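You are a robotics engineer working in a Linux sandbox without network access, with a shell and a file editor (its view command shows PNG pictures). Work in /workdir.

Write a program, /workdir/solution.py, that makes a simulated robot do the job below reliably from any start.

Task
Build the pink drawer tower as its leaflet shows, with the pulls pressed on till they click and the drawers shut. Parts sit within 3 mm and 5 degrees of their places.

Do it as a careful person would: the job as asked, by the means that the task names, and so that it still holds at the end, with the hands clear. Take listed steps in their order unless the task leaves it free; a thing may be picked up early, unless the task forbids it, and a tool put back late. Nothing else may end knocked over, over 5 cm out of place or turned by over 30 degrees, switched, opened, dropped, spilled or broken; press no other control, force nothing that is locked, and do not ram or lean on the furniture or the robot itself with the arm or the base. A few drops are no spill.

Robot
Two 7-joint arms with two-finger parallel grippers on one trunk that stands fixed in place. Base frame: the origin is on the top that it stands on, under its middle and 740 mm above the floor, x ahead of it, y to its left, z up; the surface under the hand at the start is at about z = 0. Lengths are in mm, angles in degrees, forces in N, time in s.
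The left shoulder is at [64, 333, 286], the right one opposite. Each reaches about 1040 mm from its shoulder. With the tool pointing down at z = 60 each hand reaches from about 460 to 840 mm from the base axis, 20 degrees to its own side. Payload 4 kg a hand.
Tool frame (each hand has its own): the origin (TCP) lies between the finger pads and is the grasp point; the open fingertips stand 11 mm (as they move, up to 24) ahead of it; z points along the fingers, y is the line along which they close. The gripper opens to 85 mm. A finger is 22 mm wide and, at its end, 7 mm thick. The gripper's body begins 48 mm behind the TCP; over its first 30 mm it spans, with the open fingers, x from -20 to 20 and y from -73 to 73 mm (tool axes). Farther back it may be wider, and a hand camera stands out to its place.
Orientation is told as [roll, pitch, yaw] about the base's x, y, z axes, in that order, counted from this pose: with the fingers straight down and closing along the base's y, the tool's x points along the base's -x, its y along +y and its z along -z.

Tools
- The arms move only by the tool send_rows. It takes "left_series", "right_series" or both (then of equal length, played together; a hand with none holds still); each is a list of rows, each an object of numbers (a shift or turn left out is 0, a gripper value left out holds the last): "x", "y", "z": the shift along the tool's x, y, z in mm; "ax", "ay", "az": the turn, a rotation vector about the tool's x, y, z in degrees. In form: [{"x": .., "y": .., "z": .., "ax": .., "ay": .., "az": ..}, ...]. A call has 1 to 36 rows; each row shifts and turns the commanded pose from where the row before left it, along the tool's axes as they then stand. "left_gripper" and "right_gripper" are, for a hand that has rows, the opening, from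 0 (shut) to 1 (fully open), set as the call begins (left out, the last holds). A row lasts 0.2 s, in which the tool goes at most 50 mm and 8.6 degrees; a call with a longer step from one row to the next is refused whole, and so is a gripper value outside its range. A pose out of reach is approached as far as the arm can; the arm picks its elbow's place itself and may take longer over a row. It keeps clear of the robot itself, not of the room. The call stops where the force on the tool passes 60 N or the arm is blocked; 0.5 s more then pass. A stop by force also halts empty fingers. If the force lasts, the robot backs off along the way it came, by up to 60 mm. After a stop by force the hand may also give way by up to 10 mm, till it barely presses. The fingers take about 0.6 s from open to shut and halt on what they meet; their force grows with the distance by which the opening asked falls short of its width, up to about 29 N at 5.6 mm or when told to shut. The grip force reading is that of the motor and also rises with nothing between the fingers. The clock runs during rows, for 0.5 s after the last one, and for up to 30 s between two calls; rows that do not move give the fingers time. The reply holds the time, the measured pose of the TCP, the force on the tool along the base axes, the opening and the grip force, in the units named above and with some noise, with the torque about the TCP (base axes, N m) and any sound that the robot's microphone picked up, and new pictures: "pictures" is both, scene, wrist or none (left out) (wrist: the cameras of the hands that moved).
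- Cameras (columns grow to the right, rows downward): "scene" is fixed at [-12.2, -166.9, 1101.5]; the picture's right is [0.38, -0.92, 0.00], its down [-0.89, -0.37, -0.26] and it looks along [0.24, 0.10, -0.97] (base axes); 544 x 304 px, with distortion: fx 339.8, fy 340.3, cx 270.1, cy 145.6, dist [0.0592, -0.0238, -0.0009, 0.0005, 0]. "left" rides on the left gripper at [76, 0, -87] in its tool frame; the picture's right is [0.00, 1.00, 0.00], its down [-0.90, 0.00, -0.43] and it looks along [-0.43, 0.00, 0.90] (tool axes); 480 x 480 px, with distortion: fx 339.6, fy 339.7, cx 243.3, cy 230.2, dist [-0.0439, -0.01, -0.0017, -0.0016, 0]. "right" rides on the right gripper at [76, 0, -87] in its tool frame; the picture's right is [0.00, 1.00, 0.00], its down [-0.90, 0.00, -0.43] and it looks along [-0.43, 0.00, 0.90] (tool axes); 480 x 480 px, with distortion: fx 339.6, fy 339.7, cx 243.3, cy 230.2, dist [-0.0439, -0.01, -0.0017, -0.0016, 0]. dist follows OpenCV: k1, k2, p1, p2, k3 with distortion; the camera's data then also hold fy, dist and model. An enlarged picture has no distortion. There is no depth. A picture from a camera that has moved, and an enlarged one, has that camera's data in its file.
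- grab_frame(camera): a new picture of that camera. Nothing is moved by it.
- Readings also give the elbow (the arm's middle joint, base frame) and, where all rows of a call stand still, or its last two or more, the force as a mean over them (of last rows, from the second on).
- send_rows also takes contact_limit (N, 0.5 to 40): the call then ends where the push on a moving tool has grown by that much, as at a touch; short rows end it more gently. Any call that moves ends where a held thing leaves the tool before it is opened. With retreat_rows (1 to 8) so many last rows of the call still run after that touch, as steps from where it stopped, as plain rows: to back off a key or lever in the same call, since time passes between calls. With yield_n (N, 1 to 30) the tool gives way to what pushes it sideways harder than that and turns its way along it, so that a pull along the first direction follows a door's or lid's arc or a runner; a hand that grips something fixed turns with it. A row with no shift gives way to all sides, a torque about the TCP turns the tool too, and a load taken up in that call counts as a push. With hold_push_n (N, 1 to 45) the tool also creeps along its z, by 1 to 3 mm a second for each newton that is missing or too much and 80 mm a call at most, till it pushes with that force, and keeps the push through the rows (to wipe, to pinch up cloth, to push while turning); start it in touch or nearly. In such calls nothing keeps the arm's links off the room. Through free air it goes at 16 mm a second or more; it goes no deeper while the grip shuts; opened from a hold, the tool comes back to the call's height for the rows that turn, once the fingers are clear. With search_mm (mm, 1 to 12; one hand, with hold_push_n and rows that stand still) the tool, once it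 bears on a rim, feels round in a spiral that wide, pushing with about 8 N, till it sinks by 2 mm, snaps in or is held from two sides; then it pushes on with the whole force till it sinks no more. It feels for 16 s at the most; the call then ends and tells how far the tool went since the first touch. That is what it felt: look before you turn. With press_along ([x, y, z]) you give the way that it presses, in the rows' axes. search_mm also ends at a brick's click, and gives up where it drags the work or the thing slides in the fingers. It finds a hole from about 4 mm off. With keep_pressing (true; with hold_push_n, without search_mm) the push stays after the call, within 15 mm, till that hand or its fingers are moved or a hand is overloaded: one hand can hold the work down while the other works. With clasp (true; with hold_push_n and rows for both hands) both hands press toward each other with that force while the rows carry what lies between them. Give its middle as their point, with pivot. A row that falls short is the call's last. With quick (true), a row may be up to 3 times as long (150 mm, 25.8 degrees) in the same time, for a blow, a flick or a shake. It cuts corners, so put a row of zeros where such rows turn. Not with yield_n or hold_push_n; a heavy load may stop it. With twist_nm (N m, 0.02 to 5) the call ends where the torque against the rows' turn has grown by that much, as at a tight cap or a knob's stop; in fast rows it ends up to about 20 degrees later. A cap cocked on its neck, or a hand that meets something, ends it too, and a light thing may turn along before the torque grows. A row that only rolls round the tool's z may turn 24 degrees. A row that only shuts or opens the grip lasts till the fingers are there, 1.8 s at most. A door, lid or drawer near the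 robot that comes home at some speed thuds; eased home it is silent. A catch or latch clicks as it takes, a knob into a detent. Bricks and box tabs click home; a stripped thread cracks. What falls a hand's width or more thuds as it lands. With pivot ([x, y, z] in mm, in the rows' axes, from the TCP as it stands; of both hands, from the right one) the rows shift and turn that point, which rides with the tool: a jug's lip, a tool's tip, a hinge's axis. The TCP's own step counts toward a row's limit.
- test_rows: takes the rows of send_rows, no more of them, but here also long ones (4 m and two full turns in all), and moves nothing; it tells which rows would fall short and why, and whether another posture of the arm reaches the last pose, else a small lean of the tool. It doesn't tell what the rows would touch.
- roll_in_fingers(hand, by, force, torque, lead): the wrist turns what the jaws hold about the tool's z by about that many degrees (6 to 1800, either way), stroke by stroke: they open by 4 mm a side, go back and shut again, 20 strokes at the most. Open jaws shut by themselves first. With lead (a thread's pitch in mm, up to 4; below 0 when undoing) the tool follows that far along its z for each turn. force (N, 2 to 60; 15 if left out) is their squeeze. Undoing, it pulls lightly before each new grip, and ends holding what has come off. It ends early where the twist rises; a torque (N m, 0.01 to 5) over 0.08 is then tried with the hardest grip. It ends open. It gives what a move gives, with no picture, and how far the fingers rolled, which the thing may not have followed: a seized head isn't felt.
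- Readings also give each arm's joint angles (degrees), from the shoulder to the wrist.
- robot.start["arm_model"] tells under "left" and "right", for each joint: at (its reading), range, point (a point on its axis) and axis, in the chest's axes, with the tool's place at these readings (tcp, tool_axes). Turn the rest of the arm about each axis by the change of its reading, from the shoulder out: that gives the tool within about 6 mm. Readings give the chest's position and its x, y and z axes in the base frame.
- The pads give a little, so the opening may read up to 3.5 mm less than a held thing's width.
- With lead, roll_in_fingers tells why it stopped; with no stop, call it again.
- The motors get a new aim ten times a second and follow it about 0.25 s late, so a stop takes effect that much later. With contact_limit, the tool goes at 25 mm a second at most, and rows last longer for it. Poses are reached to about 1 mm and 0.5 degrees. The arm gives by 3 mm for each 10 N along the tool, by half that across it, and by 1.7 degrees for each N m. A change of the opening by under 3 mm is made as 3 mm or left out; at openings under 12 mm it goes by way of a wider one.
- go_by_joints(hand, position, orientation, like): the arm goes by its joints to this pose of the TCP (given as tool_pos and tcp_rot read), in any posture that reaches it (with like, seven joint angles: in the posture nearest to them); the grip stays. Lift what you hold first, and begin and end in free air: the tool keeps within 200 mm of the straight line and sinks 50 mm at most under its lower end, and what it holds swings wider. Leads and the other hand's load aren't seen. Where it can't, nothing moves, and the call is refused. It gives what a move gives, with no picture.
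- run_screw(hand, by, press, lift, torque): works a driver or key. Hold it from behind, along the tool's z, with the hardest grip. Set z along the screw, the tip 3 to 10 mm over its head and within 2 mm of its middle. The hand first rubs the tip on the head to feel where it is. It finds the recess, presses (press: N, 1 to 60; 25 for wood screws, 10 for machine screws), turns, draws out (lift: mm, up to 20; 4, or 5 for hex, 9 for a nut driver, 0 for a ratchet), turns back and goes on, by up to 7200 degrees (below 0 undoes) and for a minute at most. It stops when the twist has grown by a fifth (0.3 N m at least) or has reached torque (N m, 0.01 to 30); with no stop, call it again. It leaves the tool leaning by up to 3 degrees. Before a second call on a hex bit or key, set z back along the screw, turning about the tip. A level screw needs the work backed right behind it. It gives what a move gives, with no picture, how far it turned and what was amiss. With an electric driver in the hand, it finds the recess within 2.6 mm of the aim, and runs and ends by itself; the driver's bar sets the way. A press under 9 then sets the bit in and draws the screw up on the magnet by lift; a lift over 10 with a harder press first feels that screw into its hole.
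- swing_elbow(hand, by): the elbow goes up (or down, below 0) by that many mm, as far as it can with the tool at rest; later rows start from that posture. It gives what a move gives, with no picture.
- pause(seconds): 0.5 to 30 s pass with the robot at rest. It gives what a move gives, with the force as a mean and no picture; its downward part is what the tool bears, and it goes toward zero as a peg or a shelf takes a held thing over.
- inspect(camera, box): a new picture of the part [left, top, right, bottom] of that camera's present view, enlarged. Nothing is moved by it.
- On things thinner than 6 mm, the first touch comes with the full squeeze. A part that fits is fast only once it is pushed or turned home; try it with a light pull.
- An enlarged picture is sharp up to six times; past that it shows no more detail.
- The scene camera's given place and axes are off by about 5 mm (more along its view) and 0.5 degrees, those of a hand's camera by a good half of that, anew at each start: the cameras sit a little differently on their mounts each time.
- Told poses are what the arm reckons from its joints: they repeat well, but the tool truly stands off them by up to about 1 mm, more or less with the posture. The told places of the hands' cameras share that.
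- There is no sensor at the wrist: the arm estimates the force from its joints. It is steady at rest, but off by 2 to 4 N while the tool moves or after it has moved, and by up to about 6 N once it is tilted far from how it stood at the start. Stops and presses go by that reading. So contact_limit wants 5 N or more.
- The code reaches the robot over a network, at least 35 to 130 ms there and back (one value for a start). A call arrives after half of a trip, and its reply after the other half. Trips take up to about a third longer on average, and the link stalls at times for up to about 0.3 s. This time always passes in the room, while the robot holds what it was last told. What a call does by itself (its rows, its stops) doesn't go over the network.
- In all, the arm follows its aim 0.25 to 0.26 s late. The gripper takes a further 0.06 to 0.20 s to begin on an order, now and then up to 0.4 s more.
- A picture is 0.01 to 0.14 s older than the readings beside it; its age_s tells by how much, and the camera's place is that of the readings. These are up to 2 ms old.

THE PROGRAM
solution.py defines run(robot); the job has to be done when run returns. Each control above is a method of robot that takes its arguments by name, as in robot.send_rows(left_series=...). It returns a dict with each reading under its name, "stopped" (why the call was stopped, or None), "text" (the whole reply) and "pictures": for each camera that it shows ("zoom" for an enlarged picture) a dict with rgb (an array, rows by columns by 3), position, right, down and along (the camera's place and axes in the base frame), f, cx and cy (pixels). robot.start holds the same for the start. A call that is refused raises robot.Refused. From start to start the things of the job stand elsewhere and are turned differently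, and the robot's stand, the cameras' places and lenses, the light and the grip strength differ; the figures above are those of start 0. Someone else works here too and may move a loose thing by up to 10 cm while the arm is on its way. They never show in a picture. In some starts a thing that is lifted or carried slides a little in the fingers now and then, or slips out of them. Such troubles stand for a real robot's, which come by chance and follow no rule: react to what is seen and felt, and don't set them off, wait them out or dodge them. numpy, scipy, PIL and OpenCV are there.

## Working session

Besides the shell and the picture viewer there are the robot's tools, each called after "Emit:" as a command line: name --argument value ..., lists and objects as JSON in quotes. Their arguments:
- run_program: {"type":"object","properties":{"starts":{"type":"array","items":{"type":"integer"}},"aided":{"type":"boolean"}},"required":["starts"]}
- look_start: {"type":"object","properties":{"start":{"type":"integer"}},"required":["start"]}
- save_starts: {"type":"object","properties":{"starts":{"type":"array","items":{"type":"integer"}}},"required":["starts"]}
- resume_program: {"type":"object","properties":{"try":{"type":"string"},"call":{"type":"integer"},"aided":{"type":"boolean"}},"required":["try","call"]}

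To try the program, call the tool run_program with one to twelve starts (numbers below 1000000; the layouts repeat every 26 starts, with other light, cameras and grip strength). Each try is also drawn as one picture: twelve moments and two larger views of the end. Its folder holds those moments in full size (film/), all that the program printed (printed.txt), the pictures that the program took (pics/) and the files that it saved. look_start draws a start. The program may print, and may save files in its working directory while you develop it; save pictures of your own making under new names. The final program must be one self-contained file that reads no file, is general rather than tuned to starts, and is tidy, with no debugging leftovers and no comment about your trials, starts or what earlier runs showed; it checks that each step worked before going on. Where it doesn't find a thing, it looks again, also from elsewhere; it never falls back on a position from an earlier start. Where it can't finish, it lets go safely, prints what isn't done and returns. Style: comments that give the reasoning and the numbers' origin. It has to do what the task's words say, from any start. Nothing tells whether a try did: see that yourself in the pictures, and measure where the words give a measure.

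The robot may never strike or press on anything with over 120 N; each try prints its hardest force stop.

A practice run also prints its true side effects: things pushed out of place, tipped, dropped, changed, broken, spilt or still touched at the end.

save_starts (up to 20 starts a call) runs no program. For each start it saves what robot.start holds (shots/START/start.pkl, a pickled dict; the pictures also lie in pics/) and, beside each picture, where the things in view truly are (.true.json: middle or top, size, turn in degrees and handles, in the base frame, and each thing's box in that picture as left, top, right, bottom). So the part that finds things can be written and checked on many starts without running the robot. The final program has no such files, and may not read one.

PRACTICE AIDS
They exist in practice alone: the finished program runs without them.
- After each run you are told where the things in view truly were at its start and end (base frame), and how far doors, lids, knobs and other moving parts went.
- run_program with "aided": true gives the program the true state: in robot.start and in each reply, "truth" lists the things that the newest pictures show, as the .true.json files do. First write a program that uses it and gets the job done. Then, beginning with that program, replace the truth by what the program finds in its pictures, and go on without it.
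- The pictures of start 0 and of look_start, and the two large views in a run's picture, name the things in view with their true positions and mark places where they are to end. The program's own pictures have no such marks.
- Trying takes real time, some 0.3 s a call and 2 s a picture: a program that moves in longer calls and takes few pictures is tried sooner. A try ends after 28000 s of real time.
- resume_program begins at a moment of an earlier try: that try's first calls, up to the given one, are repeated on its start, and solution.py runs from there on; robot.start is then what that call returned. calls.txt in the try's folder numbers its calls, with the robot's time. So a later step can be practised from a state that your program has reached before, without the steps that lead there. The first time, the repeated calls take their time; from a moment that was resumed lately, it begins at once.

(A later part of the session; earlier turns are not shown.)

Emit:
run_program --starts '[183,186,187,188,189,190]'

```text
start 183: the program ran to its end; ended at 1477 s after 756 calls; force stops 0; side effects: none; picture: runs/037_start183/film.png
truly, at the start (base frame, mm): tower base middle [220.0, -59.0, 9.0], turned 142.0 degrees; side wall middle [206.0, 65.0, 33.0], turned -101.0 degrees; side wall middle [214.0, 104.0, 33.0], turned -101.0 degrees; tower drawer middle [267.0, -190.0, 15.0], turned -89.0 degrees; drawer divider middle [395.0, -318.0, 17.0], turned -88.0 degrees; tower shelf middle [443.0, 85.0, 9.0], turned -101.0 degrees; side wall middle [221.0, 144.0, 33.0], turned -101.0 degrees; side wall middle [229.0, 183.0, 33.0], turned -101.0 degrees; tower drawer middle [235.0, -295.0, 15.0], turned 100.0 degrees; drawer divider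 middle [439.0, -316.0, 17.0], turned -88.0 degrees; tower shelf middle [480.0, 279.0, 9.0], turned -93.0 degrees; side wall middle [237.0, 222.0, 33.0], turned -101.0 degrees; side wall middle [244.0, 261.0, 33.0], turned -101.0 degrees; tower drawer middle [467.0, -203.0, 15.0], turned -81.0 degrees; drawer divider middle [483.0, -315.0, 17.0], turned -88.0 degrees; tower top middle [406.0, -50.0, 8.0], turned -99.0 degrees
truly, at the end (base frame, mm): tower base middle [218.0, -59.0, 9.0], turned 142.0 degrees; side wall middle [253.0, -87.0, 34.0], turned -38.0 degrees; side wall middle [182.0, -32.0, 34.0], turned -38.0 degrees; tower drawer middle [223.0, -54.0, 24.0], turned 142.0 degrees; tower shelf middle [218.0, -60.0, 52.0], turned 142.0 degrees; side wall middle [253.0, -87.0, 76.0], turned -38.0 degrees; side wall middle [182.0, -32.0, 76.0], turned -38.0 degrees; tower drawer middle [223.0, -55.0, 108.0], turned 142.0 degrees; tower shelf middle [217.0, -60.0, 94.0], turned 142.0 degrees; side wall middle [253.0, -88.0, 118.0], turned 142.0 degrees; side wall middle [183.0, -32.0, 118.0], turned -38.0 degrees; tower drawer middle [222.0, -54.0, 66.0], turned 142.0 degrees; tower top middle [218.0, -60.0, 135.0], turned 142.0 degrees; brush cup middle [204.0, -78.0, 156.0], turned -90.0 degrees; drawer pull middle [258.0, -7.0, 67.0], turned 140.0 degrees; drawer pull middle [260.0, -7.0, 25.0], turned 142.0 degrees

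start 186: the program ran to its end; ended at 1718 s after 849 calls; force stops 0; side effects: none; picture: runs/037_start186/film.png
truly, at the start (base frame, mm): tower base middle [238.0, -48.0, 9.0], turned -104.0 degrees; side wall middle [301.0, 91.0, 33.0], turned -57.0 degrees; side wall middle [279.0, 124.0, 33.0], turned -57.0 degrees; tower drawer middle [261.0, -189.0, 15.0], turned -81.0 degrees; drawer divider middle [411.0, -324.0, 17.0], turned -90.0 degrees; tower shelf middle [450.0, 133.0, 9.0], turned -101.0 degrees; side wall middle [257.0, 158.0, 33.0], turned -57.0 degrees; side wall middle [236.0, 192.0, 33.0], turned -57.0 degrees; tower drawer middle [268.0, -305.0, 15.0], turned 77.0 degrees; drawer divider middle [455.0, -324.0, 17.0], turned -90.0 degrees; tower shelf middle [654.0, 167.0, 9.0], turned 96.0 degrees; side wall middle [214.0, 225.0, 33.0], turned -57.0 degrees; side wall middle [193.0, 259.0, 33.0], turned -57.0 degrees; tower drawer middle [446.0, -193.0, 15.0], turned 55.0 degrees; drawer divider middle [499.0, -324.0, 17.0], turned -90.0 degrees; tower top middle [455.0, -47.0, 8.0], turned -1.0 degrees
truly, at the end (base frame, mm): tower base middle [238.0, -47.0, 9.0], turned -104.0 degrees; side wall middle [249.0, -3.0, 34.0], turned 76.0 degrees; side wall middle [228.0, -90.0, 34.0], turned 76.0 degrees; tower drawer middle [231.0, -44.0, 24.0], turned -104.0 degrees; tower shelf middle [239.0, -47.0, 52.0], turned -104.0 degrees; side wall middle [250.0, -3.0, 76.0], turned 76.0 degrees; side wall middle [228.0, -90.0, 76.0], turned 76.0 degrees; tower drawer middle [232.0, -45.0, 66.0], turned -104.0 degrees; tower shelf middle [239.0, -47.0, 94.0], turned -104.0 degrees; side wall middle [250.0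, -3.0, 118.0], turned 76.0 degrees; side wall middle [228.0, -90.0, 118.0], turned 76.0 degrees; tower drawer middle [232.0, -45.0, 108.0], turned -104.0 degrees; tower top middle [239.0, -46.0, 135.0], turned -104.0 degrees; brush cup middle [261.0, -52.0, 156.0], turned 94.0 degrees; drawer pull middle [174.0, -31.0, 109.0], turned -104.0 degrees; drawer pull middle [175.0, -30.0, 67.0], turned -104.0 degrees
Traceback (most recent call last):
  File "solution.py", line 2968, in run
    job.build()
    ~~~~~~~~~^^
  File "solution.py", line 2819, in build
    self.persist(self.shut, level, True)
    ~~~~~~~~~~~~^^^^^^^^^^^^^^^^^^^^^^^^
  File "solution.py", line 2718, in persist
    raise Impasse(reason)
<run_path>.Impasse: no finger can get there

start 187: the program ran to its end; ended at 1398 s after 712 calls; force stops 0; side effects: none; picture: runs/037_start187/film.png
truly, at the start (base frame, mm): tower base middle [293.0, -40.0, 9.0], turned 11.0 degrees; side wall middle [271.0, 96.0, 33.0], turned -65.0 degrees; side wall middle [253.0, 133.0, 33.0], turned -65.0 degrees; tower drawer middle [122.0, -140.0, 15.0], turned -81.0 degrees; drawer divider middle [394.0, -319.0, 17.0], turned -83.0 degrees; tower shelf middle [433.0, 80.0, 9.0], turned 174.0 degrees; side wall middle [236.0, 169.0, 33.0], turned -65.0 degrees; side wall middle [219.0, 205.0, 33.0], turned -65.0 degrees; tower drawer middle [219.0, -297.0, 15.0], turned -106.0 degrees; drawer divider middle [438.0, -314.0, 17.0], turned -83.0 degrees; tower shelf middle [487.0, 279.0, 9.0], turned 54.0 degrees; side wall middle [202.0, 241.0, 33.0], turned -65.0 degrees; side wall middle [185.0, 277.0, 33.0], turned -65.0 degrees; tower drawer middle [433.0, -207.0, 15.0], turned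 -88.0 degrees; drawer divider middle [481.0, -309.0, 17.0], turned -83.0 degrees; tower top middle [464.0, -50.0, 8.0], turned -88.0 degrees
truly, at the end (base frame, mm): tower base middle [293.0, -39.0, 9.0], turned 11.0 degrees; side wall middle [249.0, -48.0, 34.0], turned -169.0 degrees; side wall middle [338.0, -31.0, 34.0], turned -169.0 degrees; tower drawer middle [294.0, -45.0, 66.0], turned 11.0 degrees; tower shelf middle [293.0, -39.0, 52.0], turned 11.0 degrees; side wall middle [249.0, -47.0, 76.0], turned -169.0 degrees; side wall middle [337.0, -30.0, 76.0], turned -169.0 degrees; tower drawer middle [294.0, -46.0, 108.0], turned 11.0 degrees; tower shelf middle [293.0, -39.0, 94.0], turned 11.0 degrees; side wall middle [249.0, -48.0, 118.0], turned -169.0 degrees; side wall middle [337.0, -30.0, 118.0], turned -169.0 degrees; tower drawer middle [294.0, -47.0, 24.0], turned 11.0 degrees; tower top middle [293.0, -39.0, 135.0], turned 11.0 degrees; brush cup middle [289.0, -17.0, 156.0], turned 42.0 degrees; drawer pull middle [305.0, -105.0, 109.0], turned 13.0 degrees; drawer pull middle [305.0, -106.0, 25.0], turned 10.0 degrees

start 188: the program ran to its end; ended at 1437 s after 736 calls; force stops 0; side effects: none; picture: runs/037_start188/film.png
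truly, at the start (base frame, mm): tower base middle [330.0, -60.0, 9.0], turned -90.0 degrees; side wall middle [200.0, 83.0, 33.0], turned -96.0 degrees; side wall middle [204.0, 123.0, 33.0], turned -96.0 degrees; tower drawer middle [203.0, -201.0, 15.0], turned 60.0 degrees; drawer divider middle [406.0, -319.0, 17.0], turned -83.0 degrees; tower shelf middle [410.0, 94.0, 9.0], turned -85.0 degrees; side wall middle [208.0, 163.0, 33.0], turned -96.0 degrees; side wall middle [212.0, 203.0, 33.0], turned -96.0 degrees; tower drawer middle [171.0, -35.0, 15.0], turned -92.0 degrees; drawer divider middle [450.0, -313.0, 17.0], turned -83.0 degrees; tower shelf middle [432.0, 342.0, 9.0], turned 0.0 degrees; side wall middle [216.0, 243.0, 33.0], turned -96.0 degrees; side wall middle [220.0, 282.0, 33.0], turned -96.0 degrees; tower drawer middle [426.0, -200.0, 15.0], turned -93.0 degrees; drawer divider middle [494.0, -308.0, 17.0], turned -83.0 degrees; tower top middle [466.0, -76.0, 8.0], turned 100.0 degrees
truly, at the end (base frame, mm): tower base middle [331.0, -60.0, 9.0], turned -90.0 degrees; side wall middle [332.0, -15.0, 34.0], turned 90.0 degrees; side wall middle [331.0, -105.0, 34.0], turned 90.0 degrees; tower drawer middle [325.0, -60.0, 66.0], turned -90.0 degrees; tower shelf middle [332.0, -60.0, 52.0], turned -90.0 degrees; side wall middle [331.0, -15.0, 76.0], turned 90.0 degrees; side wall middle [331.0, -105.0, 76.0], turned 90.0 degrees; tower drawer middle [324.0, -59.0, 24.0], turned -90.0 degrees; tower shelf middle [331.0, -60.0, 94.0], turned -90.0 degrees; side wall middle [331.0, -15.0, 118.0], turned 90.0 degrees; side wall middle [331.0, -105.0, 118.0], turned 90.0 degrees; tower drawer middle [324.0, -59.0, 108.0], turned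 -90.0 degrees; tower top middle [331.0, -59.0, 135.0], turned -90.0 degrees; brush cup middle [353.0, -59.0, 156.0], turned 37.0 degrees; drawer pull middle [265.0, -58.0, 109.0], turned -90.0 degrees; drawer pull middle [264.0, -59.0, 25.0], turned -91.0 degrees

start 189: the program ran to its end; ended at 1529 s after 790 calls; force stops 0; side effects: none; picture: runs/037_start189/film.png
truly, at the start (base frame, mm): tower base middle [267.0, -50.0, 9.0], turned -20.0 degrees; side wall middle [255.0, 77.0, 33.0], turned -73.0 degrees; side wall middle [243.0, 115.0, 33.0], turned -73.0 degrees; tower drawer middle [239.0, -217.0, 15.0], turned -70.0 degrees; drawer divider middle [411.0, -324.0, 17.0], turned -90.0 degrees; tower shelf middle [442.0, 124.0, 9.0], turned 100.0 degrees; side wall middle [231.0, 153.0, 33.0], turned -73.0 degrees; side wall middle [219.0, 191.0, 33.0], turned -73.0 degrees; tower drawer middle [208.0, -375.0, 15.0], turned 174.0 degrees; drawer divider middle [455.0, -324.0, 17.0], turned -90.0 degrees; tower shelf middle [517.0, 289.0, 9.0], turned 101.0 degrees; side wall middle [207.0, 230.0, 33.0], turned -73.0 degrees; side wall middle [195.0, 268.0, 33.0], turned -73.0 degrees; tower drawer middle [407.0, -191.0, 15.0], turned -106.0 degrees; drawer divider middle [499.0, -324.0, 17.0], turned -90.0 degrees; tower top middle [443.0, -35.0, 8.0], turned 98.0 degrees
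truly, at the end (base frame, mm): tower base middle [267.0, -50.0, 9.0], turned -20.0 degrees; side wall middle [225.0, -34.0, 34.0], turned -21.0 degrees; side wall middle [309.0, -65.0, 34.0], turned 159.0 degrees; tower drawer middle [264.0, -56.0, 24.0], turned -21.0 degrees; tower shelf middle [267.0, -49.0, 52.0], turned -21.0 degrees; side wall middle [225.0, -33.0, 76.0], turned 159.0 degrees; side wall middle [309.0, -65.0, 76.0], turned 159.0 degrees; tower drawer middle [264.0, -55.0, 108.0], turned -20.0 degrees; tower shelf middle [267.0, -49.0, 94.0], turned -21.0 degrees; side wall middle [225.0, -34.0, 118.0], turned 160.0 degrees; side wall middle [309.0, -65.0, 118.0], turned -20.0 degrees; tower drawer middle [264.0, -55.0, 66.0], turned -21.0 degrees; tower top middle [267.0, -50.0, 135.0], turned -20.0 degrees; brush cup middle [275.0, -29.0, 156.0], turned -86.0 degrees; drawer pull middle [242.0, -112.0, 25.0], turned -23.0 degrees; drawer pull middle [243.0, -111.0, 109.0], turned -20.0 degrees

start 190: the program ran to its end; ended at 1661 s after 841 calls; force stops 0; side effects: none; picture: runs/037_start190/film.png
truly, at the start (base frame, mm): tower base middle [302.0, -73.0, 9.0], turned -180.0 degrees; side wall middle [234.0, 31.0, 33.0], turned -103.0 degrees; side wall middle [242.0, 70.0, 33.0], turned -103.0 degrees; tower drawer middle [281.0, -190.0, 15.0], turned -86.0 degrees; drawer divider middle [411.0, -324.0, 17.0], turned -90.0 degrees; tower shelf middle [452.0, 129.0, 9.0], turned -64.0 degrees; side wall middle [251.0, 109.0, 33.0], turned -103.0 degrees; side wall middle [260.0, 148.0, 33.0], turned -103.0 degrees; tower drawer middle [85.0, -197.0, 15.0], turned -158.0 degrees; drawer divider middle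 [455.0, -324.0, 17.0], turned -90.0 degrees; tower shelf middle [554.0, 314.0, 9.0], turned -24.0 degrees; side wall middle [268.0, 187.0, 33.0], turned -103.0 degrees; side wall middle [277.0, 226.0, 33.0], turned -103.0 degrees; tower drawer middle [446.0, -170.0, 15.0], turned -82.0 degrees; drawer divider middle [499.0, -324.0, 17.0], turned -90.0 degrees; tower top middle [431.0, -54.0, 8.0], turned -86.0 degrees
truly, at the end (base frame, mm): tower base middle [302.0, -73.0, 9.0], turned 180.0 degrees; side wall middle [257.0, -73.0, 34.0], turned -1.0 degrees; tower drawer middle [303.0, -67.0, 24.0], turned 179.0 degrees; tower shelf middle [302.0, -73.0, 52.0], turned 179.0 degrees; side wall middle [347.0, -74.0, 76.0], turned -1.0 degrees; side wall middle [257.0, -73.0, 76.0], turned -1.0 degrees; tower drawer middle [302.0, -65.0, 108.0], turned 179.0 degrees; tower shelf middle [302.0, -74.0, 94.0], turned 179.0 degrees; side wall middle [347.0, -74.0, 118.0], turned -1.0 degrees; side wall middle [257.0, -73.0, 118.0], turned -1.0 degrees; tower drawer middle [303.0, -66.0, 66.0], turned 179.0 degrees; tower top middle [302.0, -74.0, 135.0], turned 179.0 degrees; brush cup middle [301.0, -97.0, 156.0], turned 17.0 degrees; drawer pull middle [303.0, -6.0, 109.0], turned 180.0 degrees; drawer pull middle [304.0, -7.0, 67.0], turned 180.0 degrees; drawer pull middle [304.0, -7.0, 25.0], turned 180.0 degrees
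```

```bash
cd /workdir && W=700 ./ov 037
```

```text
== 037_start183 [1289  1477] NOTE done
4: pull R w21.0 c4.75 STOP se.62 ha.71 SLID[-2,1,3,0,0,0] v-2 se.72 pull L w26.0 c2.07 se.56 ha.61 to.72 ho.64 v8 ha.53 re.00(f031) NOTE realign [-0. -2.3 -0.1 0. 0. -0. ] 0.0 0 "heard: snap" v2 ha.59 to.71 ho.73 ch.69 ok
9: drawer R w2.8 c0.15 se.76 ha.55 to.62 v31 ha.46 re.38(f069) NOTE realign [-1.6 -0.9 -0.1 -0. -0. -0.1] 0.38 234 v-1 ha.47 to.67 ch.68 ok
11: drawer 1 is out by -0.23 tilt 0.0 divider R w3.0 c0.05 se.74 !stopped in row 1 (right hand): the held thing left the tool; the comma! <the divider slipped out of the fingers> NOTE stray 0.56 0.0 [ 441. -316. 26. 12. -13. 90.] se.42 an.64 NOTE any 44 90 [-0.01 0.04 1. 6.61] 0.0 divider R w3.0 c0.05 se.73 ha.61 to.64 ho.65 v0 ha.71 to.67 ho.66 ch.71 ok to.55 ch.60 ok to.54 ch.00(f096) CK[-3.0,-3.0,-0.0,0.0,-0.0,0.0] to.67 ch.61 ok
== 037_start186 
3: drawer L w2.8 c0.11 se.72 ha.64 to.72 v33 ha.56 re.58 NOTE realign [-0.3 1.2 0. 0. 0. -0. ] 0.58 269 v34 ha.56 re.45 NOTE realign [ 0.7 0.4 0. 0. 0. -0.5] 0.45 264 <the drawer does not go in> to.74 ch.67 ok to.75 ch.00(f027) CK[-3.0,-3.0,0.0,-0.0,0.0,-0.0] to.70 ch.65 ok ha.59 to.66 TM[-1.6,-0.3,-0.3,-0.2] v1 ha.65 to.70 ch.71 ok
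12: drawer 1 is out by 0.1 tilt 0.0 shelf L w26.5 c0.36 se.65 <the fingers missed the shelf or have it askew> to.60 ch.62 ok to.69 TM[1.8,0.2,-1.0,0.0] ch.72 ok shelf L w23.5 c0.54 se.01(f104) se.01(f105) an.05(f106) NOTE any -360 -7 [ 0.59 -0.11 0.8 222.52] 0.0 <a shelf is not where it was> NOTE stray 0.69 0.0 [601. 216. -2. 2. 0. 96.] se.58 an.58 NOTE any 508 506 [ 0. -0.01 1. 0.35] 0.0 to.64 TM[-1.7,-0.3,1.1,-0.0] ch.63 ok to.49 TM[-1.7,0.4,-1.5,0.1] ch.53 CK[-1.0,0.2,0.6,-0.2,2.5,-0.2] shelf L w26.5 c0.25 se.72 ha.65 to.61 TM[2.5,-1.2,1.3,-0.2] v1 ha.69 ch.70 ok
20: to.63 TM[2.3,-0.5,-1.0,0.2] ho.65 drawer 0 is out by 2.33 tilt 0.0 <no finger can get there> to.62 ho.66 drawer 0 is out by 2.46 tilt 0.0 <no finger can get there> to.63 ho.65 drawer 0 is out by 2.41 tilt 0.0 <no finger can get there> to.63 ho.66 drawer 0 is out by 2.41 tilt 0.0 <no finger can get there> to.63 ho.67 drawer 0 is out by 2.38 tilt 0.0 <no finger can get there> to.62 ho.68 drawer 0 is out by 2.35 tilt 0.0 <no finger can get there> to.62 ho.66 drawer 0 is out by 2.45 tilt 0.0 <no finger can get there> to.62 ho.67 drawer 0 is out by 2.37 tilt 0.0 <no finger can get there> to.63 ho.66 drawer 0 is out by 2.43 tilt 0.0 <no finger can get there> to.63 ho.67 drawer 0 is out by 2.42
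== 037_start187 [1144  1398] NOTE done
== 037_start188 [1187  1437] NOTE done
3: drawer R w2.8 c0.28 se.74 ha.43 to.67 v34 ha.47 re.56 NOTE realign [ 1. 0.5 -0.1 0. 0. 0. ] 0.56 257 v0 ha.54 to.64 ch.69 ok
16: pull L w26.0 c12.28 STOP se.63 ha.21(f112) SLID[0,3,1,1,1,1] v2 se.73 pull R w26.0 c2.72 se.59 ha.69 to.58 ho.56 v2 ha.83 "heard: snap" pressed [-0.1 0.4 -9.6] snap to.61 ho.64 ch.70 ok
== 037_start189 [1228  1529] NOTE done
11: drawer 1 is out by 0.21 tilt -0.0 divider R w3.0 c0.03 se.79 ha.66 to.65 ho.64 v25 ha.63 re.73 NOTE realign [-0.4 -0.7 0.5 -0. -0. -0.3] 0.73 334 v-0 ha.57 to.62 ho.73 ch.81 ok to.64 ch.64 ok to.63 ch.65 ok
== 037_start190 [1423  1661] NOTE done
6: drawer 0 is out by 0.05 tilt -0.0 shelf R w26.5 c0.24 se.64 !stopped in row 15 (right hand): the held thing left the tool; the comm! <the shelf slipped out of the fingers> NOTE stray 0.61 0.01 [ 315. -55. 49. 10. 9. -144.] se.58 an.59 NOTE any 512 524 [-0.18 -0.04 0.98 52.25] 0.0 to.62 TM[-0.8,1.9,0.2,-0.6] ch.64 CK[1.1,-0.0,-0.2,0.1,-1.9,0.0] shelf R w19.5 c0.3 se.60 ha.69 to.60 TM[1.2,-1.7,0.9,0.3] v1 ha.67 ch.63 ok
8: wall R w12 c0.18 se.66 ha.61 to.65 v4 ha.58 re.56 NOTE realign [ 0.4 0.1 -0.4 -0. -0. -0.7] 0.56 416 v-1 ha.57 to.68 ch.66 ok
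9: drawer R w2.8 c0.27 se.69 ha.52 to.64 v34 ha.53 re.45 NOTE realign [-0.5 -1.3 0.1 -0. 0. -0.1] 0.45 255 v33 ha.49 re.55 NOTE realign [ 0. -0.2 0. 0. 0. -0.1] 0.55 173 <the drawer does not go in> to.66 TM[0.7,1.6,-0.4,0.0] ch.66 ok to.60 ch.59 ok ha.50 to.64 v34 ha.52 re.47 NOTE realign [-0.5 -1.5 -0. -0. 0. -0.1] 0.47 257 v33 ha.55 re.56 NOTE realign [ 0.2 -0.1 0. -0. -0. -0. ] 0.56 174 v31 ha.49 re.45 NOTE realign [ 0.2 0.4 0.1 -0. -0. 0.3] 0.45 247 v33 ha.56 re.50 NOTE realign [-0.4 -0.2 -0. 0. -0. -0.2] 0.5 179 v31 ha.56 re.51 NOTE realign [-0.2 -0.2 -0. -0. -0. -0.4] 0.51 175 v32 ha.57 re.51 NOTE realign [ 0.2 -0.1 -0. 0. -0. -0.1] 0.51 183 <the drawer does not go in> to.70 TM[0.9,1.7
10: pull R w26.0 c2.29 se.57 <the fingers missed the pull or have it askew> pull R w26.0 c3.42 se.60 ha.76 to.44 TM[-2.3,-0.6,0.3,-0.4] ho.56 "heard: snap" v0 ha.80 to.66 ho.63 ch.72 ok
16: pull R w26.0 c2.4 se.45 se.57 an.57 NOTE any 58 59 [ 0.01 0.52 0.85 11.93] 0.0 ha.48 SLID[-3,0,0,1,0,-1] to.64 TM[2.2,0.7,0.5,-0.5] ho.51 "heard: snap" v-0 ha.54 to.65 ho.65 ch.63 ok
17: drawer 2 is out by 0.95 tilt -0.0 divider R w3.0 c0.03 se.78 ha.69 to.65 ho.67 v25 ha.67 re.70 NOTE realign [ 0.7 -0.7 -0. 0. 0. -0.1] 0.7 374 v-1 ha.62 to.68 ho.76 ch.81 ok to.68 ch.72 ok to.67 ch.69 ok
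19: cup R w42 c0.11 se.38(f179) se.52 an.53 NOTE any 119 122 [-0.01 -0.01 1. 2.43] 0.0 ha.60 to.62 TM[-1.1,-0.9,1.5,-0.1] v-1 ha.55 to.59 ch.49 ok
```

```bash
cd /workdir && W=4000 ./sm 037_start190 9 9 | sed 's/ v\([-0-9]\)/\n v\1/g' | cut -c1-260; grep -n "lowered\|PLAN drawer" runs/037_start190/log.txt | sed -n 10,34p | cut -c1-200; cat src/66_track.py
```

```text
9: drawer R w2.8 c0.27 se.69 ha.52 to.64
 v34 ha.53 re.45 NOTE realign [-0.5 -1.3 0.1 -0. 0. -0.1] 0.45 255
 v33 ha.49 re.55 NOTE realign [ 0. -0.2 0. 0. 0. -0.1] 0.55 173 <the drawer does not go in> to.66 TM[0.7,1.6,-0.4,0.0] ch.66 ok to.60 ch.59 ok ha.50 to.64
 v34 ha.52 re.47 NOTE realign [-0.5 -1.5 -0. -0. 0. -0.1] 0.47 257
 v33 ha.55 re.56 NOTE realign [ 0.2 -0.1 0. -0. -0. -0. ] 0.56 174
 v31 ha.49 re.45 NOTE realign [ 0.2 0.4 0.1 -0. -0. 0.3] 0.45 247
 v33 ha.56 re.50 NOTE realign [-0.4 -0.2 -0. 0. -0. -0.2] 0.5 179
 v31 ha.56 re.51 NOTE realign [-0.2 -0.2 -0. -0. -0. -0.4] 0.51 175
 v32 ha.57 re.51 NOTE realign [ 0.2 -0.1 -0. 0. -0. -0.1] 0.51 183 <the drawer does not go in> to.70 TM[0.9,1.7,0.3,0.1] ch.68 ok to.62 ch.65 CK[1.3,-0.1,0.3,-0.0,-1.9,0.0] ha.50 SLID[0,0,4,1,1,-1] to.63
 v-1 ha.58 to.68 ch.72 ok
511:[ 759   881]     lowered [ 0.06  0.62  4.5  -0.08  0.13  0.24]
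523:[ 766   889]     lowered [ 0.14  0.29 -0.6  -0.41  0.05 -0.07]
535:[ 774   895] PLAN drawer [ 444. -170.   15.] right width 2.8 cost 0.27 leans 0 0 
561:[ 796   930]     lowered [-0.25 -0.33 33.56 -0.08  0.29 -0.06]
573:[ 807   939]     lowered [-0.26  0.38 33.28  0.12  0.4  -0.13]
607:[ 834   965]     lowered [-0.07  0.06 33.82  0.05  0.09 -0.29]
619:[ 847   974]     lowered [-1.11 -0.35 32.6  -0.17  0.6  -0.05]
631:[ 859   984]     lowered [-0.35 -0.35 31.48 -0.07  0.42  0.02]
643:[ 870   993]     lowered [-0.93 -0.73 32.61 -0.18  0.35  0.11]
655:[ 885  1003]     lowered [-1.73 -0.91 31.45 -0.23  0.32 -0.18]
667:[ 899  1012]     lowered [-0.71 -0.17 31.79  0.21 -0.04  0.  ]
701:[ 936  1042]     lowered [-0.06 -0.11 -0.81 -0.06  0.19  0.06]
761:[ 994  1113]     lowered [ 0.18 -0.3   0.23 -0.11  0.01  0.23]
804:[1031  1155]     lowered [ 0.27 -0.59 -1.57 -0.29  0.    0.18]
856:[1085  1215]     lowered [-0.07 -0.11 -0.41 -0.31 -0.18 -0.15]
894:[1122  1265]     lowered [ 0.29 -0.06 -0.35 -0.44  0.23  0.19]
937:[1153  1311]     lowered [ 0.3   0.26 -0.12 -0.05  0.12 -0.22]
949:[1164  1316] PLAN drawer [  85. -198.   15.] left width 2.8 cost 0.24 leans 0 0 
979:[1194  1367]     lowered [-0.47 -0.41 -0.56  0.09 -0.08 -0.16]
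1033:[1258  1455]     lowered [-0.51 -0.49 -0.19  0.5   0.25  0.39]
1081:[1295  1507]     lowered [-0.07 -0.71 24.58 -0.15  0.07 -0.21]
1093:[1306  1517]     lowered [-0.1  -0.51 -0.76 -0.18  0.16  0.07]
1148:[1349  1572]     lowered [ 0.05 -0.16  0.9  -0.1   0.09 -0.17]
1193:[1402  1637]     lowered [ 0.11 -0.79 -1.41 -0.05 -0.01 -0.2 ]


# ------------------------------------------------------------------ close looks

# The share of a part's edges that a close look finds: over SURE if it is there, and over CLEAR only if it also lies as supposed.
SURE, CLEAR = 0.4, 0.58


def fit_held(part, prior, pads, picture, others):
    """Fits a part between the `pads`, which leave it free only to slide and to turn about their line."""
    def trial(by, spread, spans, count):
        slide = shift(*pads[:3, :3] @ by)
        return best_fit(part.members, slide @ prior, [picture], spread, others, slide @ pads, spans, count)

    # The camera's place may be off by 3 mm against the fingers, and a pull is so short that it can sit askew.
    askew = 3 if part.kind == 'pull' else 1
    fit = trial([0, 0, 0], (1.3, 1.5, 1.5, askew, 4, askew), {0: (1, 1), 1: (3, 0.75), 2: (1, 1)}, 3)
    y = np.clip(apply(inv(pads) @ fit.pose @ inv(prior), pads[:3, 3])[1], -3, 3)
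    # Things behind the part have edges too, so the less likely a slide and the less is seen, the better it has to fit.
    # Most slides go straight down.
    for gain, by, spread, spans in (
            (0.45, [0, y, 7], (1.2, 0.6, 8, askew, 3, askew), {0: (3, 1), 2: (12, 1), 4: (4, 2)}),
            (0.9, [0, y, 0], (4, 0.6, 4, askew, 6, askew), {0: (8, 1), 2: (8, 1), 4: (12, 2)}),
            (1.5, [0, y, 0], (9, 0.6, 9, askew, 15, askew), {0: (24, 1.5), 2: (18, 1.5), 4: (28, 3)})):
        if gain < 1 or fit.match < SURE:
            slid = trial(by, spread, spans, 4)
            if slid.match - fit.match + (fit.oddness - slid.oddness) / 40 > gain / np.sqrt(max(slid.seen, 20)):
                fit = slid
    return fit


class Watch:
    """Measures parts from near by, and finds again those that have gone."""

    def __init__(self, scout):
        self.scout, self.pilot, self.world, self.rig = scout, scout.pilot, scout.world, scout.rig

    def lookout(self, arm, tool, parts, least, spot):
        """Takes the hand, turned as `tool`, to a place near that pose and at least so much higher,
        from which the parts' edges best tell where the `spot` is."""
        terrain, pose, others = self.world.terrain(tool[:3, 3], 500, 2.0), parts[0].pose, self.world.solids(parts)
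        away = unit((tool[:3, :3] @ [-1, 0, -0.3]) * [1, 1, 0])
        back = unit(Z - tool[:3, 2])
        offsets = np.array([a * away + b * np.cross(Z, away) + c * back / back[2]
                            for a in (-35, 0, 35, 70, 105) for b in (-80, -40, 0, 40, 80) for c in least + np.array([0, 40, 85])])
        poses = np.array([shift(*offset) @ tool for offset in offsets])
        views = np.array([arm.foresee(at) for at in poses])
        fit = (terrain.headroom(poses, arm.points, 6) > arm.air - 3) & (self.world.reach(arm, poses)[1] > 3)
        fit &= [view.within(view.project(spot + 20 * np.r_[np.eye(3)[:2], -np.eye(3)[:2]])).all() for view in views]
        doubts = []
        for offset, view in zip(offsets[fit], views[fit]):
            o = Outline(members_of(parts, pose), pose, view, others)
            J = o.gradient(pose, flat(*spot))
            # An edge that is far from the spot tells less: the part may lean, and the camera's errors grow across its view.
            trust = 0.5 * o.firmness / (1 + (norm(apply(pose, o.points) - spot) / 50) ** 2)
            H = J.T * trust @ J + np.diag(1 / np.square([5, 5, 2, 0.5, 0.5, 5]))
            # A degree of turn counts as a millimetre, and the arm errs by about 1 mm in 500 on its way from there.
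            doubts.append(np.diag(np.linalg.inv(H)) @ [1, 1, 0.3, 0, 0, 1] + (norm(offset) / 500) ** 2)
        for k in np.argsort(doubts)[:3]:
            log('    lookout', np.round(offsets[fit][k]), round(doubts[k] ** 0.5, 2))  # dev
            with contextlib.suppress(NoWay):
                return self.pilot.go(arm, poses[fit][k], tool)
        self.pilot.go(arm, self.pilot.above(arm, tool, least + 30), tool)

    def refit(self, part, pictures, loose=False):
        """The best fit of close pictures to a part that lies as it did, or nearly so if it is `loose`."""
        others = self.world.solids([part])
        angle = 24 if part.kind == 'pull' else 6
        fits = [fit_resting(p, pictures, others, 8, angle, (4, 15) if loose else (0.6, 0.2), 2) for p in turnings(part)]
        fit = max(fits, key=merit)
        log_fit('see_' + part.kind, fit)  # dev
        log('    merits', [round(merit(f)) for f in fits], 'moved', np.round(six_of(inv(part.pose) @ fit.pose), 1))  # dev
        return fit

    def study(self, part, arms=None):
        """Two close looks from different sides, which tell how a part lies even if it leans on something or has fallen over.
        Returns whether it is there."""
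        pictures, poses, arms = [], [], arms or self.rig.free_arms
        while len(poses) < 2:
            arm = self.pilot.view(arms, part.middle, 150 + part.shape.radius, unlike=poses, slant=18)
            if arm is None:
                break
            arms = [arm]
            poses.append(arm.pose)
            pictures.append(look_at(arm, around(part)))
        return bool(pictures) and self.make_out(part, pictures)

    def make_out(self, part, pictures):
        """Tells from close pictures how a part lies: as it did, or else in whatever way fits them clearly better."""
        if part.kind in ('pull', 'cup') and len(pictures) == 2:  # only small parts are enlarged so much that the views disagree
            pictures = [picture.halved() for picture in pictures]
            reconcile(pictures, part.shape.colour, part.middle, part.shape.radius + 12)
        fit = self.refit(part, pictures, loose=True)
        if part.lost or fit.match < CLEAR:
            odd = fit_any(self.world, part, pictures, 15, [fit.pose])
            log_fit('any_' + part.kind, odd)  # dev
            log('    NOTE any', round(fit.merit), round(odd.merit), np.round(odd.pose[2], 2), round(odd.old, 2))  # dev
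            fit = odd if part.lost or odd.merit > 1.2 * fit.merit and odd.match > fit.match else fit
        self.last = fit  # dev
        if fit.match > SURE:
            part.pose = right_way_up(fit.pose, pictures) if part.kind == 'divider' and fit.pose[2, 2] < 0.9 else fit.pose
            part.pose = settled(part, self.world.floor(part))
        return fit.match > SURE

    def examine(self, part, arm, tool):
        """A look at a part on the way to taking it."""
        self.lookout(arm, tool, [part], 70, part.middle)
        fit = self.refit(part, [look_at(arm, around(part))])
        if fit.match > (SURE + CLEAR) / 2:
            part.pose = fit.pose
        elif not self.study(part, [arm]):
            part.lost = True
            raise Setback(f'a {part.kind} is not where it was')

    def recount(self, pictures):
        """Checks the loose parts that the pictures should show, for whatever moved one part may have moved more.
        Those that are missed are looked for in the same pictures, lying as such parts usually do."""
        world, missed = self.world, []
        for part in [p for p in world.loose if p.kind in KIT and len(best_views(pictures, p, 2)) == 2]:
            fit = fit_resting(part, best_views(pictures, part, 2), world.solids([part]))
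            if fit.seen > 2 * part.shape.radius and fit.match < 0.3:
                log('    NOTE recount', part.kind, round(fit.match, 2))  # dev
                part.lost = True
                missed.append(part)
        for found in search({p.kind for p in missed}, pictures, [p for p in world.known() if p.kind in KIT]):
            alike = [p for p in missed if p.lost and p.kind == found.kind]
            part = min(alike, key=lambda p: norm(p.middle - found.middle), default=None)
            if part and found.match > 0.5:
                log('  refound', part.kind, np.round(six_of(part.pose)), '->', np.round(six_of(found.pose)))  # dev
                part.pose, part.lost = found.pose, False
        self.scout.add_holders(pictures)

    def refind(self, part):
        """Looks for a part that isn't where it was: near by first, then all over the table. Returns whether it was found."""
        world, pictures, centre = self.world, [], np.r_[part.middle[:2], 0]
        last, refuted = Part(part.kind, shift(*centre[:2]) @ as_it_lies(part)), []
        nodes = sorted(self.scout.nodes, key=lambda n: norm(n - centre))
        for spots in ([centre, centre], nodes[:4], nodes[4:12], nodes[12:]):
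            poses = []
            for spot in filter(world.relief.near_table, spots):
                arm = self.pilot.view(self.rig.free_arms, spot, 380, unlike=poses[-1:], slant=10)
                if arm:
                    poses.append(arm.pose)
                    pictures.append(arm.snap())
            if not poses:
                continue
            self.recount(pictures)
            leads = search([part.kind], pictures, [p for p in world.known() if p.kind in KIT], rests=ALL_RESTS)
            views = best_views(pictures[-len(poses):], last, 2)
            if views:  # it may lean on something, or lie on the tower
                fit = fit_any(world, last, views, 100, [lead.pose for lead in leads])
                log('    NOTE stray', round(fit.match, 2), round(fit.old, 2), np.round(six_of(fit.pose)))  # dev
                leads = [Part(part.kind, fit.pose)] * int(fit.match > 0.33) + leads
            for lead in leads:
                if not any(map(lead.overlaps, refuted)):
                    part.pose = lead.pose
                    if self.study(part):
                        part.lost = False
                        self.scout.add_holders(pictures)
                        return True
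                    refuted.append(lead)
            refuted = refuted[1:]  # the likeliest lead gets another chance
        part.pose = last.pose
        return False

    def in_hand(self, arm):
        """The held part's pose in the hand as a picture shows it, or None if it can't be made out."""
        part, prior = arm.held, arm.pose @ arm.grasp
        picture = look_at(arm, apply(prior, corners(part.shape.bounds + [[-10], [10]])))
        picture.blinds = arm.blinds(arm.pose, load=False)
        fit = fit_held(part, prior, arm.pose @ shift(z=tip_ahead(arm.width) - 8), picture, self.world.solids())
        log_fit('hand_' + part.kind, fit)  # dev
        log('    slid', np.round(six_of(shift(z=8 - tip_ahead(arm.width)) @ inv(arm.pose) @ fit.pose @ inv(prior) @ arm.pose @ shift(z=tip_ahead(arm.width) - 8)), 2))  # dev
        return inv(arm.pose) @ fit.pose if fit.match > 0.28 else None

    def frame(self):
        """The tower's uppermost pink parts. All have a little play, so those lower down tell less about the next seat."""
        return [p for p in self.world.tower if p.shape.colour == 'pink'][-3:]

    def locate(self, pictures):
        """Measures where the tower stands now; it is light and slides at any touch."""
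        base, frame = self.world.tower[0], self.frame()
        level = flat(*base.pose[:2, 3], 0, yaw_of(base.pose))
        fit = best_fit(members_of(frame, base.pose), level, pictures, (8, 8, 1, 0.25, 0.25, 8), self.world.solids(frame),
                       level @ shift(z=frame[-1].middle[2]), {0: (9, 1.5), 1: (9, 1.5), 5: (6, 1)})
        log_fit('tower', fit)  # dev
        log('    tower moved', np.round(six_of(inv(base.pose @ shift(z=frame[-1].middle[2])) @ fit.pose @ shift(z=frame[-1].middle[2])), 2))  # dev
        if fit.seen < 80:
            return
        base.lost = fit.match < 0.33
        if base.lost:
            raise Setback('the tower is not where it was')
        self.world.move(base, fit.pose)

    def refind_tower(self):
        """Looks for the tower up to 12 cm and 45 degrees from where it stood."""
        world, base, frame = self.world, self.world.tower[0], self.frame()
        spot = frame[-1].middle
        arm = self.pilot.view(self.rig.free_arms, spot, 330)
        if arm is None:
            raise Setback('the tower is out of sight')
        members, pictures = members_of(frame, base.pose), [arm.snap()]
        loose = [p for p in world.loose if p.shape.colour == 'pink']
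        fits = [best_fit(members, base.pose @ turn(Z, yaw), pictures, (150, 150, 1, 0.25, 0.25, 30), (), shift(*spot),
                         {0: (120, 4), 1: (120, 4), 5: (5, 5)}, 3) for yaw in range(-45, 46, 15)]
        fit = max((f for f in fits if not any(map(Part('base', f.pose).overlaps, loose))), key=merit, default=None)
        if fit is None or fit.match < SURE:
            raise Setback('the tower is nowhere to be seen')
        log_fit('tower', fit)  # dev
        log('    NOTE tower refound', np.round(six_of(inv(base.pose) @ fit.pose), 1))  # dev
        world.move(base, fit.pose)
        base.lost = False

    def measure_drawer(self, drawer, pictures):
        """A drawer may be drawn out, and has a millimetre of play to either side. Returns whether it was seen."""
        riders, goal = self.world.built_in(drawer), drawer.seat.goal
        members, others = members_of(riders, drawer.pose), self.world.solids(riders)
        priors = [(goal @ shift(y=drawer.seat.miss(drawer.pose)[1]), 10)]
        # Pressing on its pull tips an uncovered drawer, whose back may then come down on the stop: 9 mm in 108 are 4.8 degrees.
        if drawer.middle[2] > self.frame()[-1].bottom:
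            priors.append((goal @ shift(y=-54) @ turn(X, 4.8) @ shift(y=56), 4))
        fits = [best_fit(members, prior, pictures, (0.5, 5, 0.2, 0.1, 0.1, 0.4), others, prior, {1: (reach, 1)})
                for prior, reach in priors]
        fit = fits[-1] if fits[-1].merit > fits[0].merit + 15 else fits[0]
        log_fit('host', fit)  # dev
        log('    drawer at' if fit is fits[0] else '    NOTE riding', np.round(drawer.seat.miss(fit.pose), 2), [round(f.merit) for f in fits])  # dev
        if fit.match > 0.25:
            self.world.move(drawer, fit.pose)
        return fit.match > 0.25

    def sight(self, arm, seat):
        """Measures the held part and its seat from one place, so that the arm's and the camera's errors cancel."""
        host, spot = seat.host, seat.goal[:3, 3] + seat.entry * Z
        self.lookout(arm, seat.goal @ inv(arm.grasp), [host] if host.kind == 'drawer' else self.frame(), seat.entry + 25, spot)
        grasp = self.in_hand(arm)
        if grasp is None:
            raise Setback(f'the {arm.held.kind} does not lie in the fingers as it should')
        arm.grasp = grasp
        pictures = [look_at(arm, np.vstack([around(p) for p in self.frame()]))]
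        self.locate(pictures)
        if host.kind == 'drawer':
            near = seat.goal[:3, 3] + corners(np.array([[-25, -25, 0], [25, 25, 20]]))
            self.measure_drawer(host, pictures + [look_at(arm, near)])

    def realign(self, arm, seat):
        """Measures the seat again from where the held part has landed beside it; so near, all errors are the same for both."""
        host = seat.host
        group = self.world.built_in(host) if host.kind == 'drawer' else self.frame()
        fit = best_fit(members_of(group, host.pose), host.pose, [arm.snap()], (2, 2, 0.5, 0.1, 0.1, 0.5),
                       self.world.solids(group), seat.goal @ shift(z=seat.entry), {0: (3, 1), 1: (3, 1)})
        log_fit('realign', fit)  # dev
        log('    NOTE realign', np.round(seat.miss(fit.pose @ seat.place), 1), round(fit.match, 2), round(fit.seen))  # dev
        if fit.match > SURE and fit.seen > 60:
            self.world.move(host, fit.pose)

    def belied(self, part, picture, pose):
        """Whether the colours tell that edges fitted at `pose` belong to the storey below, which has much the same outline.
        A missing pull leaves the white lug bare, and in the place of a missing wall's pegs the table shows."""
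        def colour_at(colour, points):
            uv, shown = picture.shows(points)
            return sample(picture.colour(colour), uv[shown & ~hidden(points, picture.pose[:3, 3], self.world.solids([part]))])

        lug = apply(part.seat.goal, [(x, -3.5, 0.5) for x in range(-7, 8)])
        if part.kind == 'pull':
            return colour_at('white', lug).sum() > colour_at('teal', lug).sum()
        return part.kind == 'wall' and np.any(colour_at('pink', apply(pose, [(0, -PEG_Y, 48), (0, PEG_Y, 48)])) < 0.5)

    def sits(self, arm, part, seat):
        """Whether a picture shows the part in its seat. A plate hides the walls that it would be measured against,
        but its pegs leave it no play: if it lies level and low enough, it tells where the tower is."""
        plate, wide = part.kind in ('shelf', 'top'), [arm.snap()]
        if not plate:
            self.locate(wide)
        if seat.host.kind == 'drawer':
            self.measure_drawer(seat.host, wide)
        close = [look_at(arm, around(part))] if part.shape.radius < 20 else wide
        reach = 8 if plate else 3
        along = 0.3 if part.kind == 'divider' else reach  # a divider's ends are hidden, and the drawer's sides leave it no play
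        fit = best_fit(part.members, seat.goal, close, (along, reach, 2, 2, 2, 3), self.world.solids([part]), seat.goal,
                       {0: (along, 1), 1: (reach, 1)}, 2)
        miss = seat.miss(fit.pose)
        log_fit('check_' + part.kind, fit)  # dev
        log('    CHECK', part.kind, np.round(miss, 2))  # dev
        if fit.match < SURE or norm(miss[:3] * [3 / reach, 3 / reach, 1]) > 2.8 or norm(miss[3:]) > 4:
            return False
        if self.belied(part, close[0], fit.pose):
            return False
        shifted = seat.goal @ flat(*miss[:2], 0, miss[5])
        if plate:
            self.world.move(seat.host, shifted @ inv(seat.place))
        part.pose = shifted if part.kind == 'drawer' else seat.goal
        return True

    def check(self, arm, part, seat):
        """Looks whether a part sits in its seat; a doubt gets more looks from other sides."""
        world, poses = self.world, []
        part.pose, part.seat = seat.goal, seat
        with contextlib.suppress(NoWay):
            self.lookout(arm, arm.aim, [part] + [seat.host] * (seat.host.kind == 'drawer'), 25, part.middle)
        while arm:
            with contextlib.suppress(Setback):
                if self.sits(arm, part, seat):
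                    return
            poses.append(arm.pose)
            arm = len(poses) < 3 and self.pilot.view(self.rig.free_arms, part.middle, 220, unlike=poses)
        part.seat, world.tower = None, [p for p in world.tower if p is not part]
        part.lost = not self.study(part)
        raise Setback(f'the {part.kind} does not sit right')

    def audit(self, arm):
        """Nothing holds the uppermost walls down, so a knock may have taken one off."""
        for wall in [p for p in self.frame() if p.kind == 'wall' and self.world.floor(p) < p.top - 12]:
            self.check(arm, wall, wall.seat)

    def face(self, drawer):
        """Measures a drawer from the front, for the parts above hide it."""
        poses = []
        while len(poses) < 3:
            arm = self.pilot.view(self.rig.arms, apply(drawer.pose, [0, -60, 20]), 220, poses, 35, drawer.pose[:3, 1])
            if arm is None:
                break
            poses.append(arm.pose)
            picture = arm.snap()
            self.locate([picture])
            if self.measure_drawer(drawer, [picture]):
                break
```

```bash
cd /workdir && sed -n 535,702p runs/037_start190/log.txt | grep "fit \|slid\|tower moved\|realign\|lowered\|CHECK\|lookout" | cut -c1-170
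```

```text
[ 774   895]     lookout [ 45. -29.  70.] 0.47
[ 779   900]   fit f072 see_drawer match 0.69 seen 621 doubt [0.08 0.08 0.19 0.17 0.18 0.11]
[ 783   911]     lookout [-36. -80.  99.] 0.59
[ 787   917]   fit f073 hand_drawer match 0.52 seen 279 doubt [0.39 0.2  1.05 0.54 0.36 0.29]
[ 787   917]     slid [-1.51 -1.3   0.81  0.44  0.04  0.41]
[ 789   917]   fit f074 tower match 0.64 seen 950 doubt [0.06 0.11 0.23 0.17 0.15 0.08]
[ 789   917]     tower moved [ 1.19 -1.36  0.95  0.19 -0.13  0.2 ]
[ 796   930]     lowered [-0.25 -0.33 33.56 -0.08  0.29 -0.06]
[ 798   930]   fit f075 hand_drawer match 0.53 seen 278 doubt [0.33 0.2  0.85 0.49 0.38 0.28]
[ 798   930]     slid [-0.03 -0.   -0.   -0.4  -0.26  0.18]
[ 802   930]   fit f076 realign match 0.45 seen 255 doubt [0.14 0.35 0.49 0.1  0.1  0.21]
[ 802   930]     NOTE realign [-0.5 -1.3  0.1 -0.   0.  -0.1] 0.45 255
[ 807   939]     lowered [-0.26  0.38 33.28  0.12  0.4  -0.13]
[ 810   939]   fit f077 hand_drawer match 0.49 seen 275 doubt [0.36 0.21 0.88 0.5  0.38 0.29]
[ 810   939]     slid [-0.12 -0.2   0.06 -0.04  0.19  0.07]
[ 813   939]   fit f078 realign match 0.55 seen 173 doubt [0.14 0.35 0.5  0.1  0.1  0.23]
[ 813   939]     NOTE realign [ 0.  -0.2  0.   0.   0.  -0.1] 0.55 173
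[ 816   944]     lookout [-35. -80.  25.] 0.92
[ 818   945]   fit f079 tower match 0.66 seen 829 doubt [0.08 0.15 0.33 0.21 0.19 0.12]
[ 818   945]     tower moved [ 0.7   1.62 -0.43 -0.19  0.1   0.03]
[ 818   945]   fit f080 check_wall match 0.66 seen 265 doubt [0.84 0.71 0.97 1.43 1.42 0.17]
[ 818   945]     CHECK wall [-0.01 -0.14  0.08  0.15 -0.02 -0.12]
[ 819   945]     lookout [-105.    0.   25.] 1.01
[ 822   949]   fit f081 tower match 0.60 seen 349 doubt [0.13 0.27 0.71 0.24 0.2  0.19]
[ 822   949]     tower moved [-0.47  0.6  -0.47 -0.    0.37 -0.08]
[ 822   949]   fit f082 check_wall match 0.59 seen 272 doubt [0.24 0.78 1.14 1.51 0.45 0.22]
[ 822   949]     CHECK wall [-0.27  0.14  0.02  0.41  0.82 -0.04]
[ 823   949]     lookout [-35. -80.  59.] 0.49
[ 826   952]   fit f083 hand_drawer match 0.50 seen 280 doubt [0.33 0.2  0.85 0.49 0.38 0.3 ]
[ 826   952]     slid [ 0.16  0.21  0.04  0.31  0.44 -0.14]
[ 828   952]   fit f084 tower match 0.64 seen 871 doubt [0.07 0.13 0.26 0.2  0.17 0.1 ]
[ 828   952]     tower moved [ 0.24 -0.9   0.48 -0.01 -0.04  0.07]
[ 834   965]     lowered [-0.07  0.06 33.82  0.05  0.09 -0.29]
[ 837   965]   fit f085 hand_drawer match 0.52 seen 280 doubt [0.33 0.2  0.85 0.49 0.38 0.29]
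[ 837   965]     slid [-0.03  0.02  0.34 -0.18 -0.68  0.24]
[ 841   965]   fit f086 realign match 0.47 seen 257 doubt [0.14 0.34 0.49 0.1  0.1  0.21]
[ 841   965]     NOTE realign [-0.5 -1.5 -0.  -0.   0.  -0.1] 0.47 257
[ 847   974]     lowered [-1.11 -0.35 32.6  -0.17  0.6  -0.05]
[ 850   974]   fit f087 hand_drawer match 0.55 seen 197 doubt [0.44 0.2  1.06 0.51 0.7  0.39]
[ 850   974]     slid [ 0.07 -0.25  0.43 -0.   -0.28  0.34]
[ 853   974]   fit f088 realign match 0.56 seen 174 doubt [0.15 0.35 0.5  0.1  0.1  0.23]
[ 853   974]     NOTE realign [ 0.2 -0.1  0.  -0.  -0.  -0. ] 0.56 174
[ 859   984]     lowered [-0.35 -0.35 31.48 -0.07  0.42  0.02]
[ 861   984]   fit f089 hand_drawer match 0.49 seen 269 doubt [0.4  0.21 0.97 0.54 0.4  0.3 ]
[ 861   984]     slid [-0.59  0.06 -0.42 -0.08  1.12 -0.48]
[ 864   984]   fit f090 realign match 0.45 seen 247 doubt [0.14 0.35 0.49 0.1  0.1  0.23]
[ 864   984]     NOTE realign [ 0.2  0.4  0.1 -0.  -0.   0.3] 0.45 247
[ 870   993]     lowered [-0.93 -0.73 32.61 -0.18  0.35  0.11]
[ 874   993]   fit f091 hand_drawer match 0.56 seen 189 doubt [0.46 0.21 1.13 0.55 0.74 0.4 ]
[ 874   993]     slid [ 0.24  0.08  0.47 -0.05 -0.55  0.43]
[ 879   993]   fit f092 realign match 0.50 seen 179 doubt [0.16 0.36 0.5  0.1  0.1  0.24]
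[ 879   993]     NOTE realign [-0.4 -0.2 -0.   0.  -0.  -0.2] 0.5 179
[ 885  1003]     lowered [-1.73 -0.91 31.45 -0.23  0.32 -0.18]
[ 890  1003]   fit f093 hand_drawer match 0.56 seen 189 doubt [0.48 0.21 1.11 0.52 0.72 0.38]
[ 890  1003]     slid [ 0.37 -0.21  0.39 -0.03  0.51  0.18]
[ 894  1003]   fit f094 realign match 0.51 seen 175 doubt [0.15 0.38 0.5  0.1  0.1  0.24]
[ 894  1003]     NOTE realign [-0.2 -0.2 -0.  -0.  -0.  -0.4] 0.51 175
[ 899  1012]     lowered [-0.71 -0.17 31.79  0.21 -0.04  0.  ]
[ 904  1012]   fit f095 hand_drawer match 0.57 seen 191 doubt [0.45 0.22 1.08 0.53 0.69 0.38]
[ 904  1012]     slid [-0.19 -0.06 -0.    0.08 -0.08 -0.12]
[ 908  1012]   fit f096 realign match 0.51 seen 183 doubt [0.15 0.35 0.5  0.1  0.1  0.24]
[ 908  1012]     NOTE realign [ 0.2 -0.1 -0.   0.  -0.  -0.1] 0.51 183
[ 912  1018]     lookout [-35. -40.  25.] 0.92
[ 915  1020]   fit f097 tower match 0.70 seen 678 doubt [0.08 0.15 0.37 0.21 0.2  0.13]
[ 915  1020]     tower moved [ 0.93  1.74  0.33 -0.03 -0.4   0.09]
[ 915  1020]   fit f098 check_wall match 0.68 seen 267 doubt [0.79 0.73 0.98 1.4  1.33 0.17]
[ 915  1020]     CHECK wall [-0.09 -0.22 -0.17  0.14  0.04 -0.09]
[ 916  1020]     lookout [-105.   -0.   25.] 1.01
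[ 918  1023]   fit f099 tower match 0.62 seen 349 doubt [0.12 0.26 0.68 0.23 0.2  0.19]
[ 918  1023]     tower moved [ 0.32  0.97 -0.46  0.06  0.46  0.03]
[ 918  1023]   fit f100 check_wall match 0.65 seen 324 doubt [0.19 0.77 1.11 1.44 0.36 0.23]
[ 918  1023]     CHECK wall [ 1.34 -0.06  0.26 -0.03 -1.9   0.04]
[ 919  1023]     lookout [-35. -80.  59.] 0.49
[ 923  1026]   fit f101 hand_drawer match 0.50 seen 305 doubt [0.37 0.2  0.94 0.51 0.36 0.28]
[ 923  1026]     slid [ 0.13  0.33  4.21  0.88  1.13 -0.56]
[ 925  1026]   fit f102 tower match 0.63 seen 876 doubt [0.07 0.14 0.26 0.2  0.17 0.1 ]
[ 925  1026]     tower moved [-0.66 -1.15  0.71 -0.03 -0.21 -0.01]
[ 936  1042]     lowered [-0.06 -0.11 -0.81 -0.06  0.19  0.06]
[ 939  1042]   fit f103 hand_drawer match 0.58 seen 165 doubt [0.43 0.22 1.09 0.51 0.77 0.38]
```

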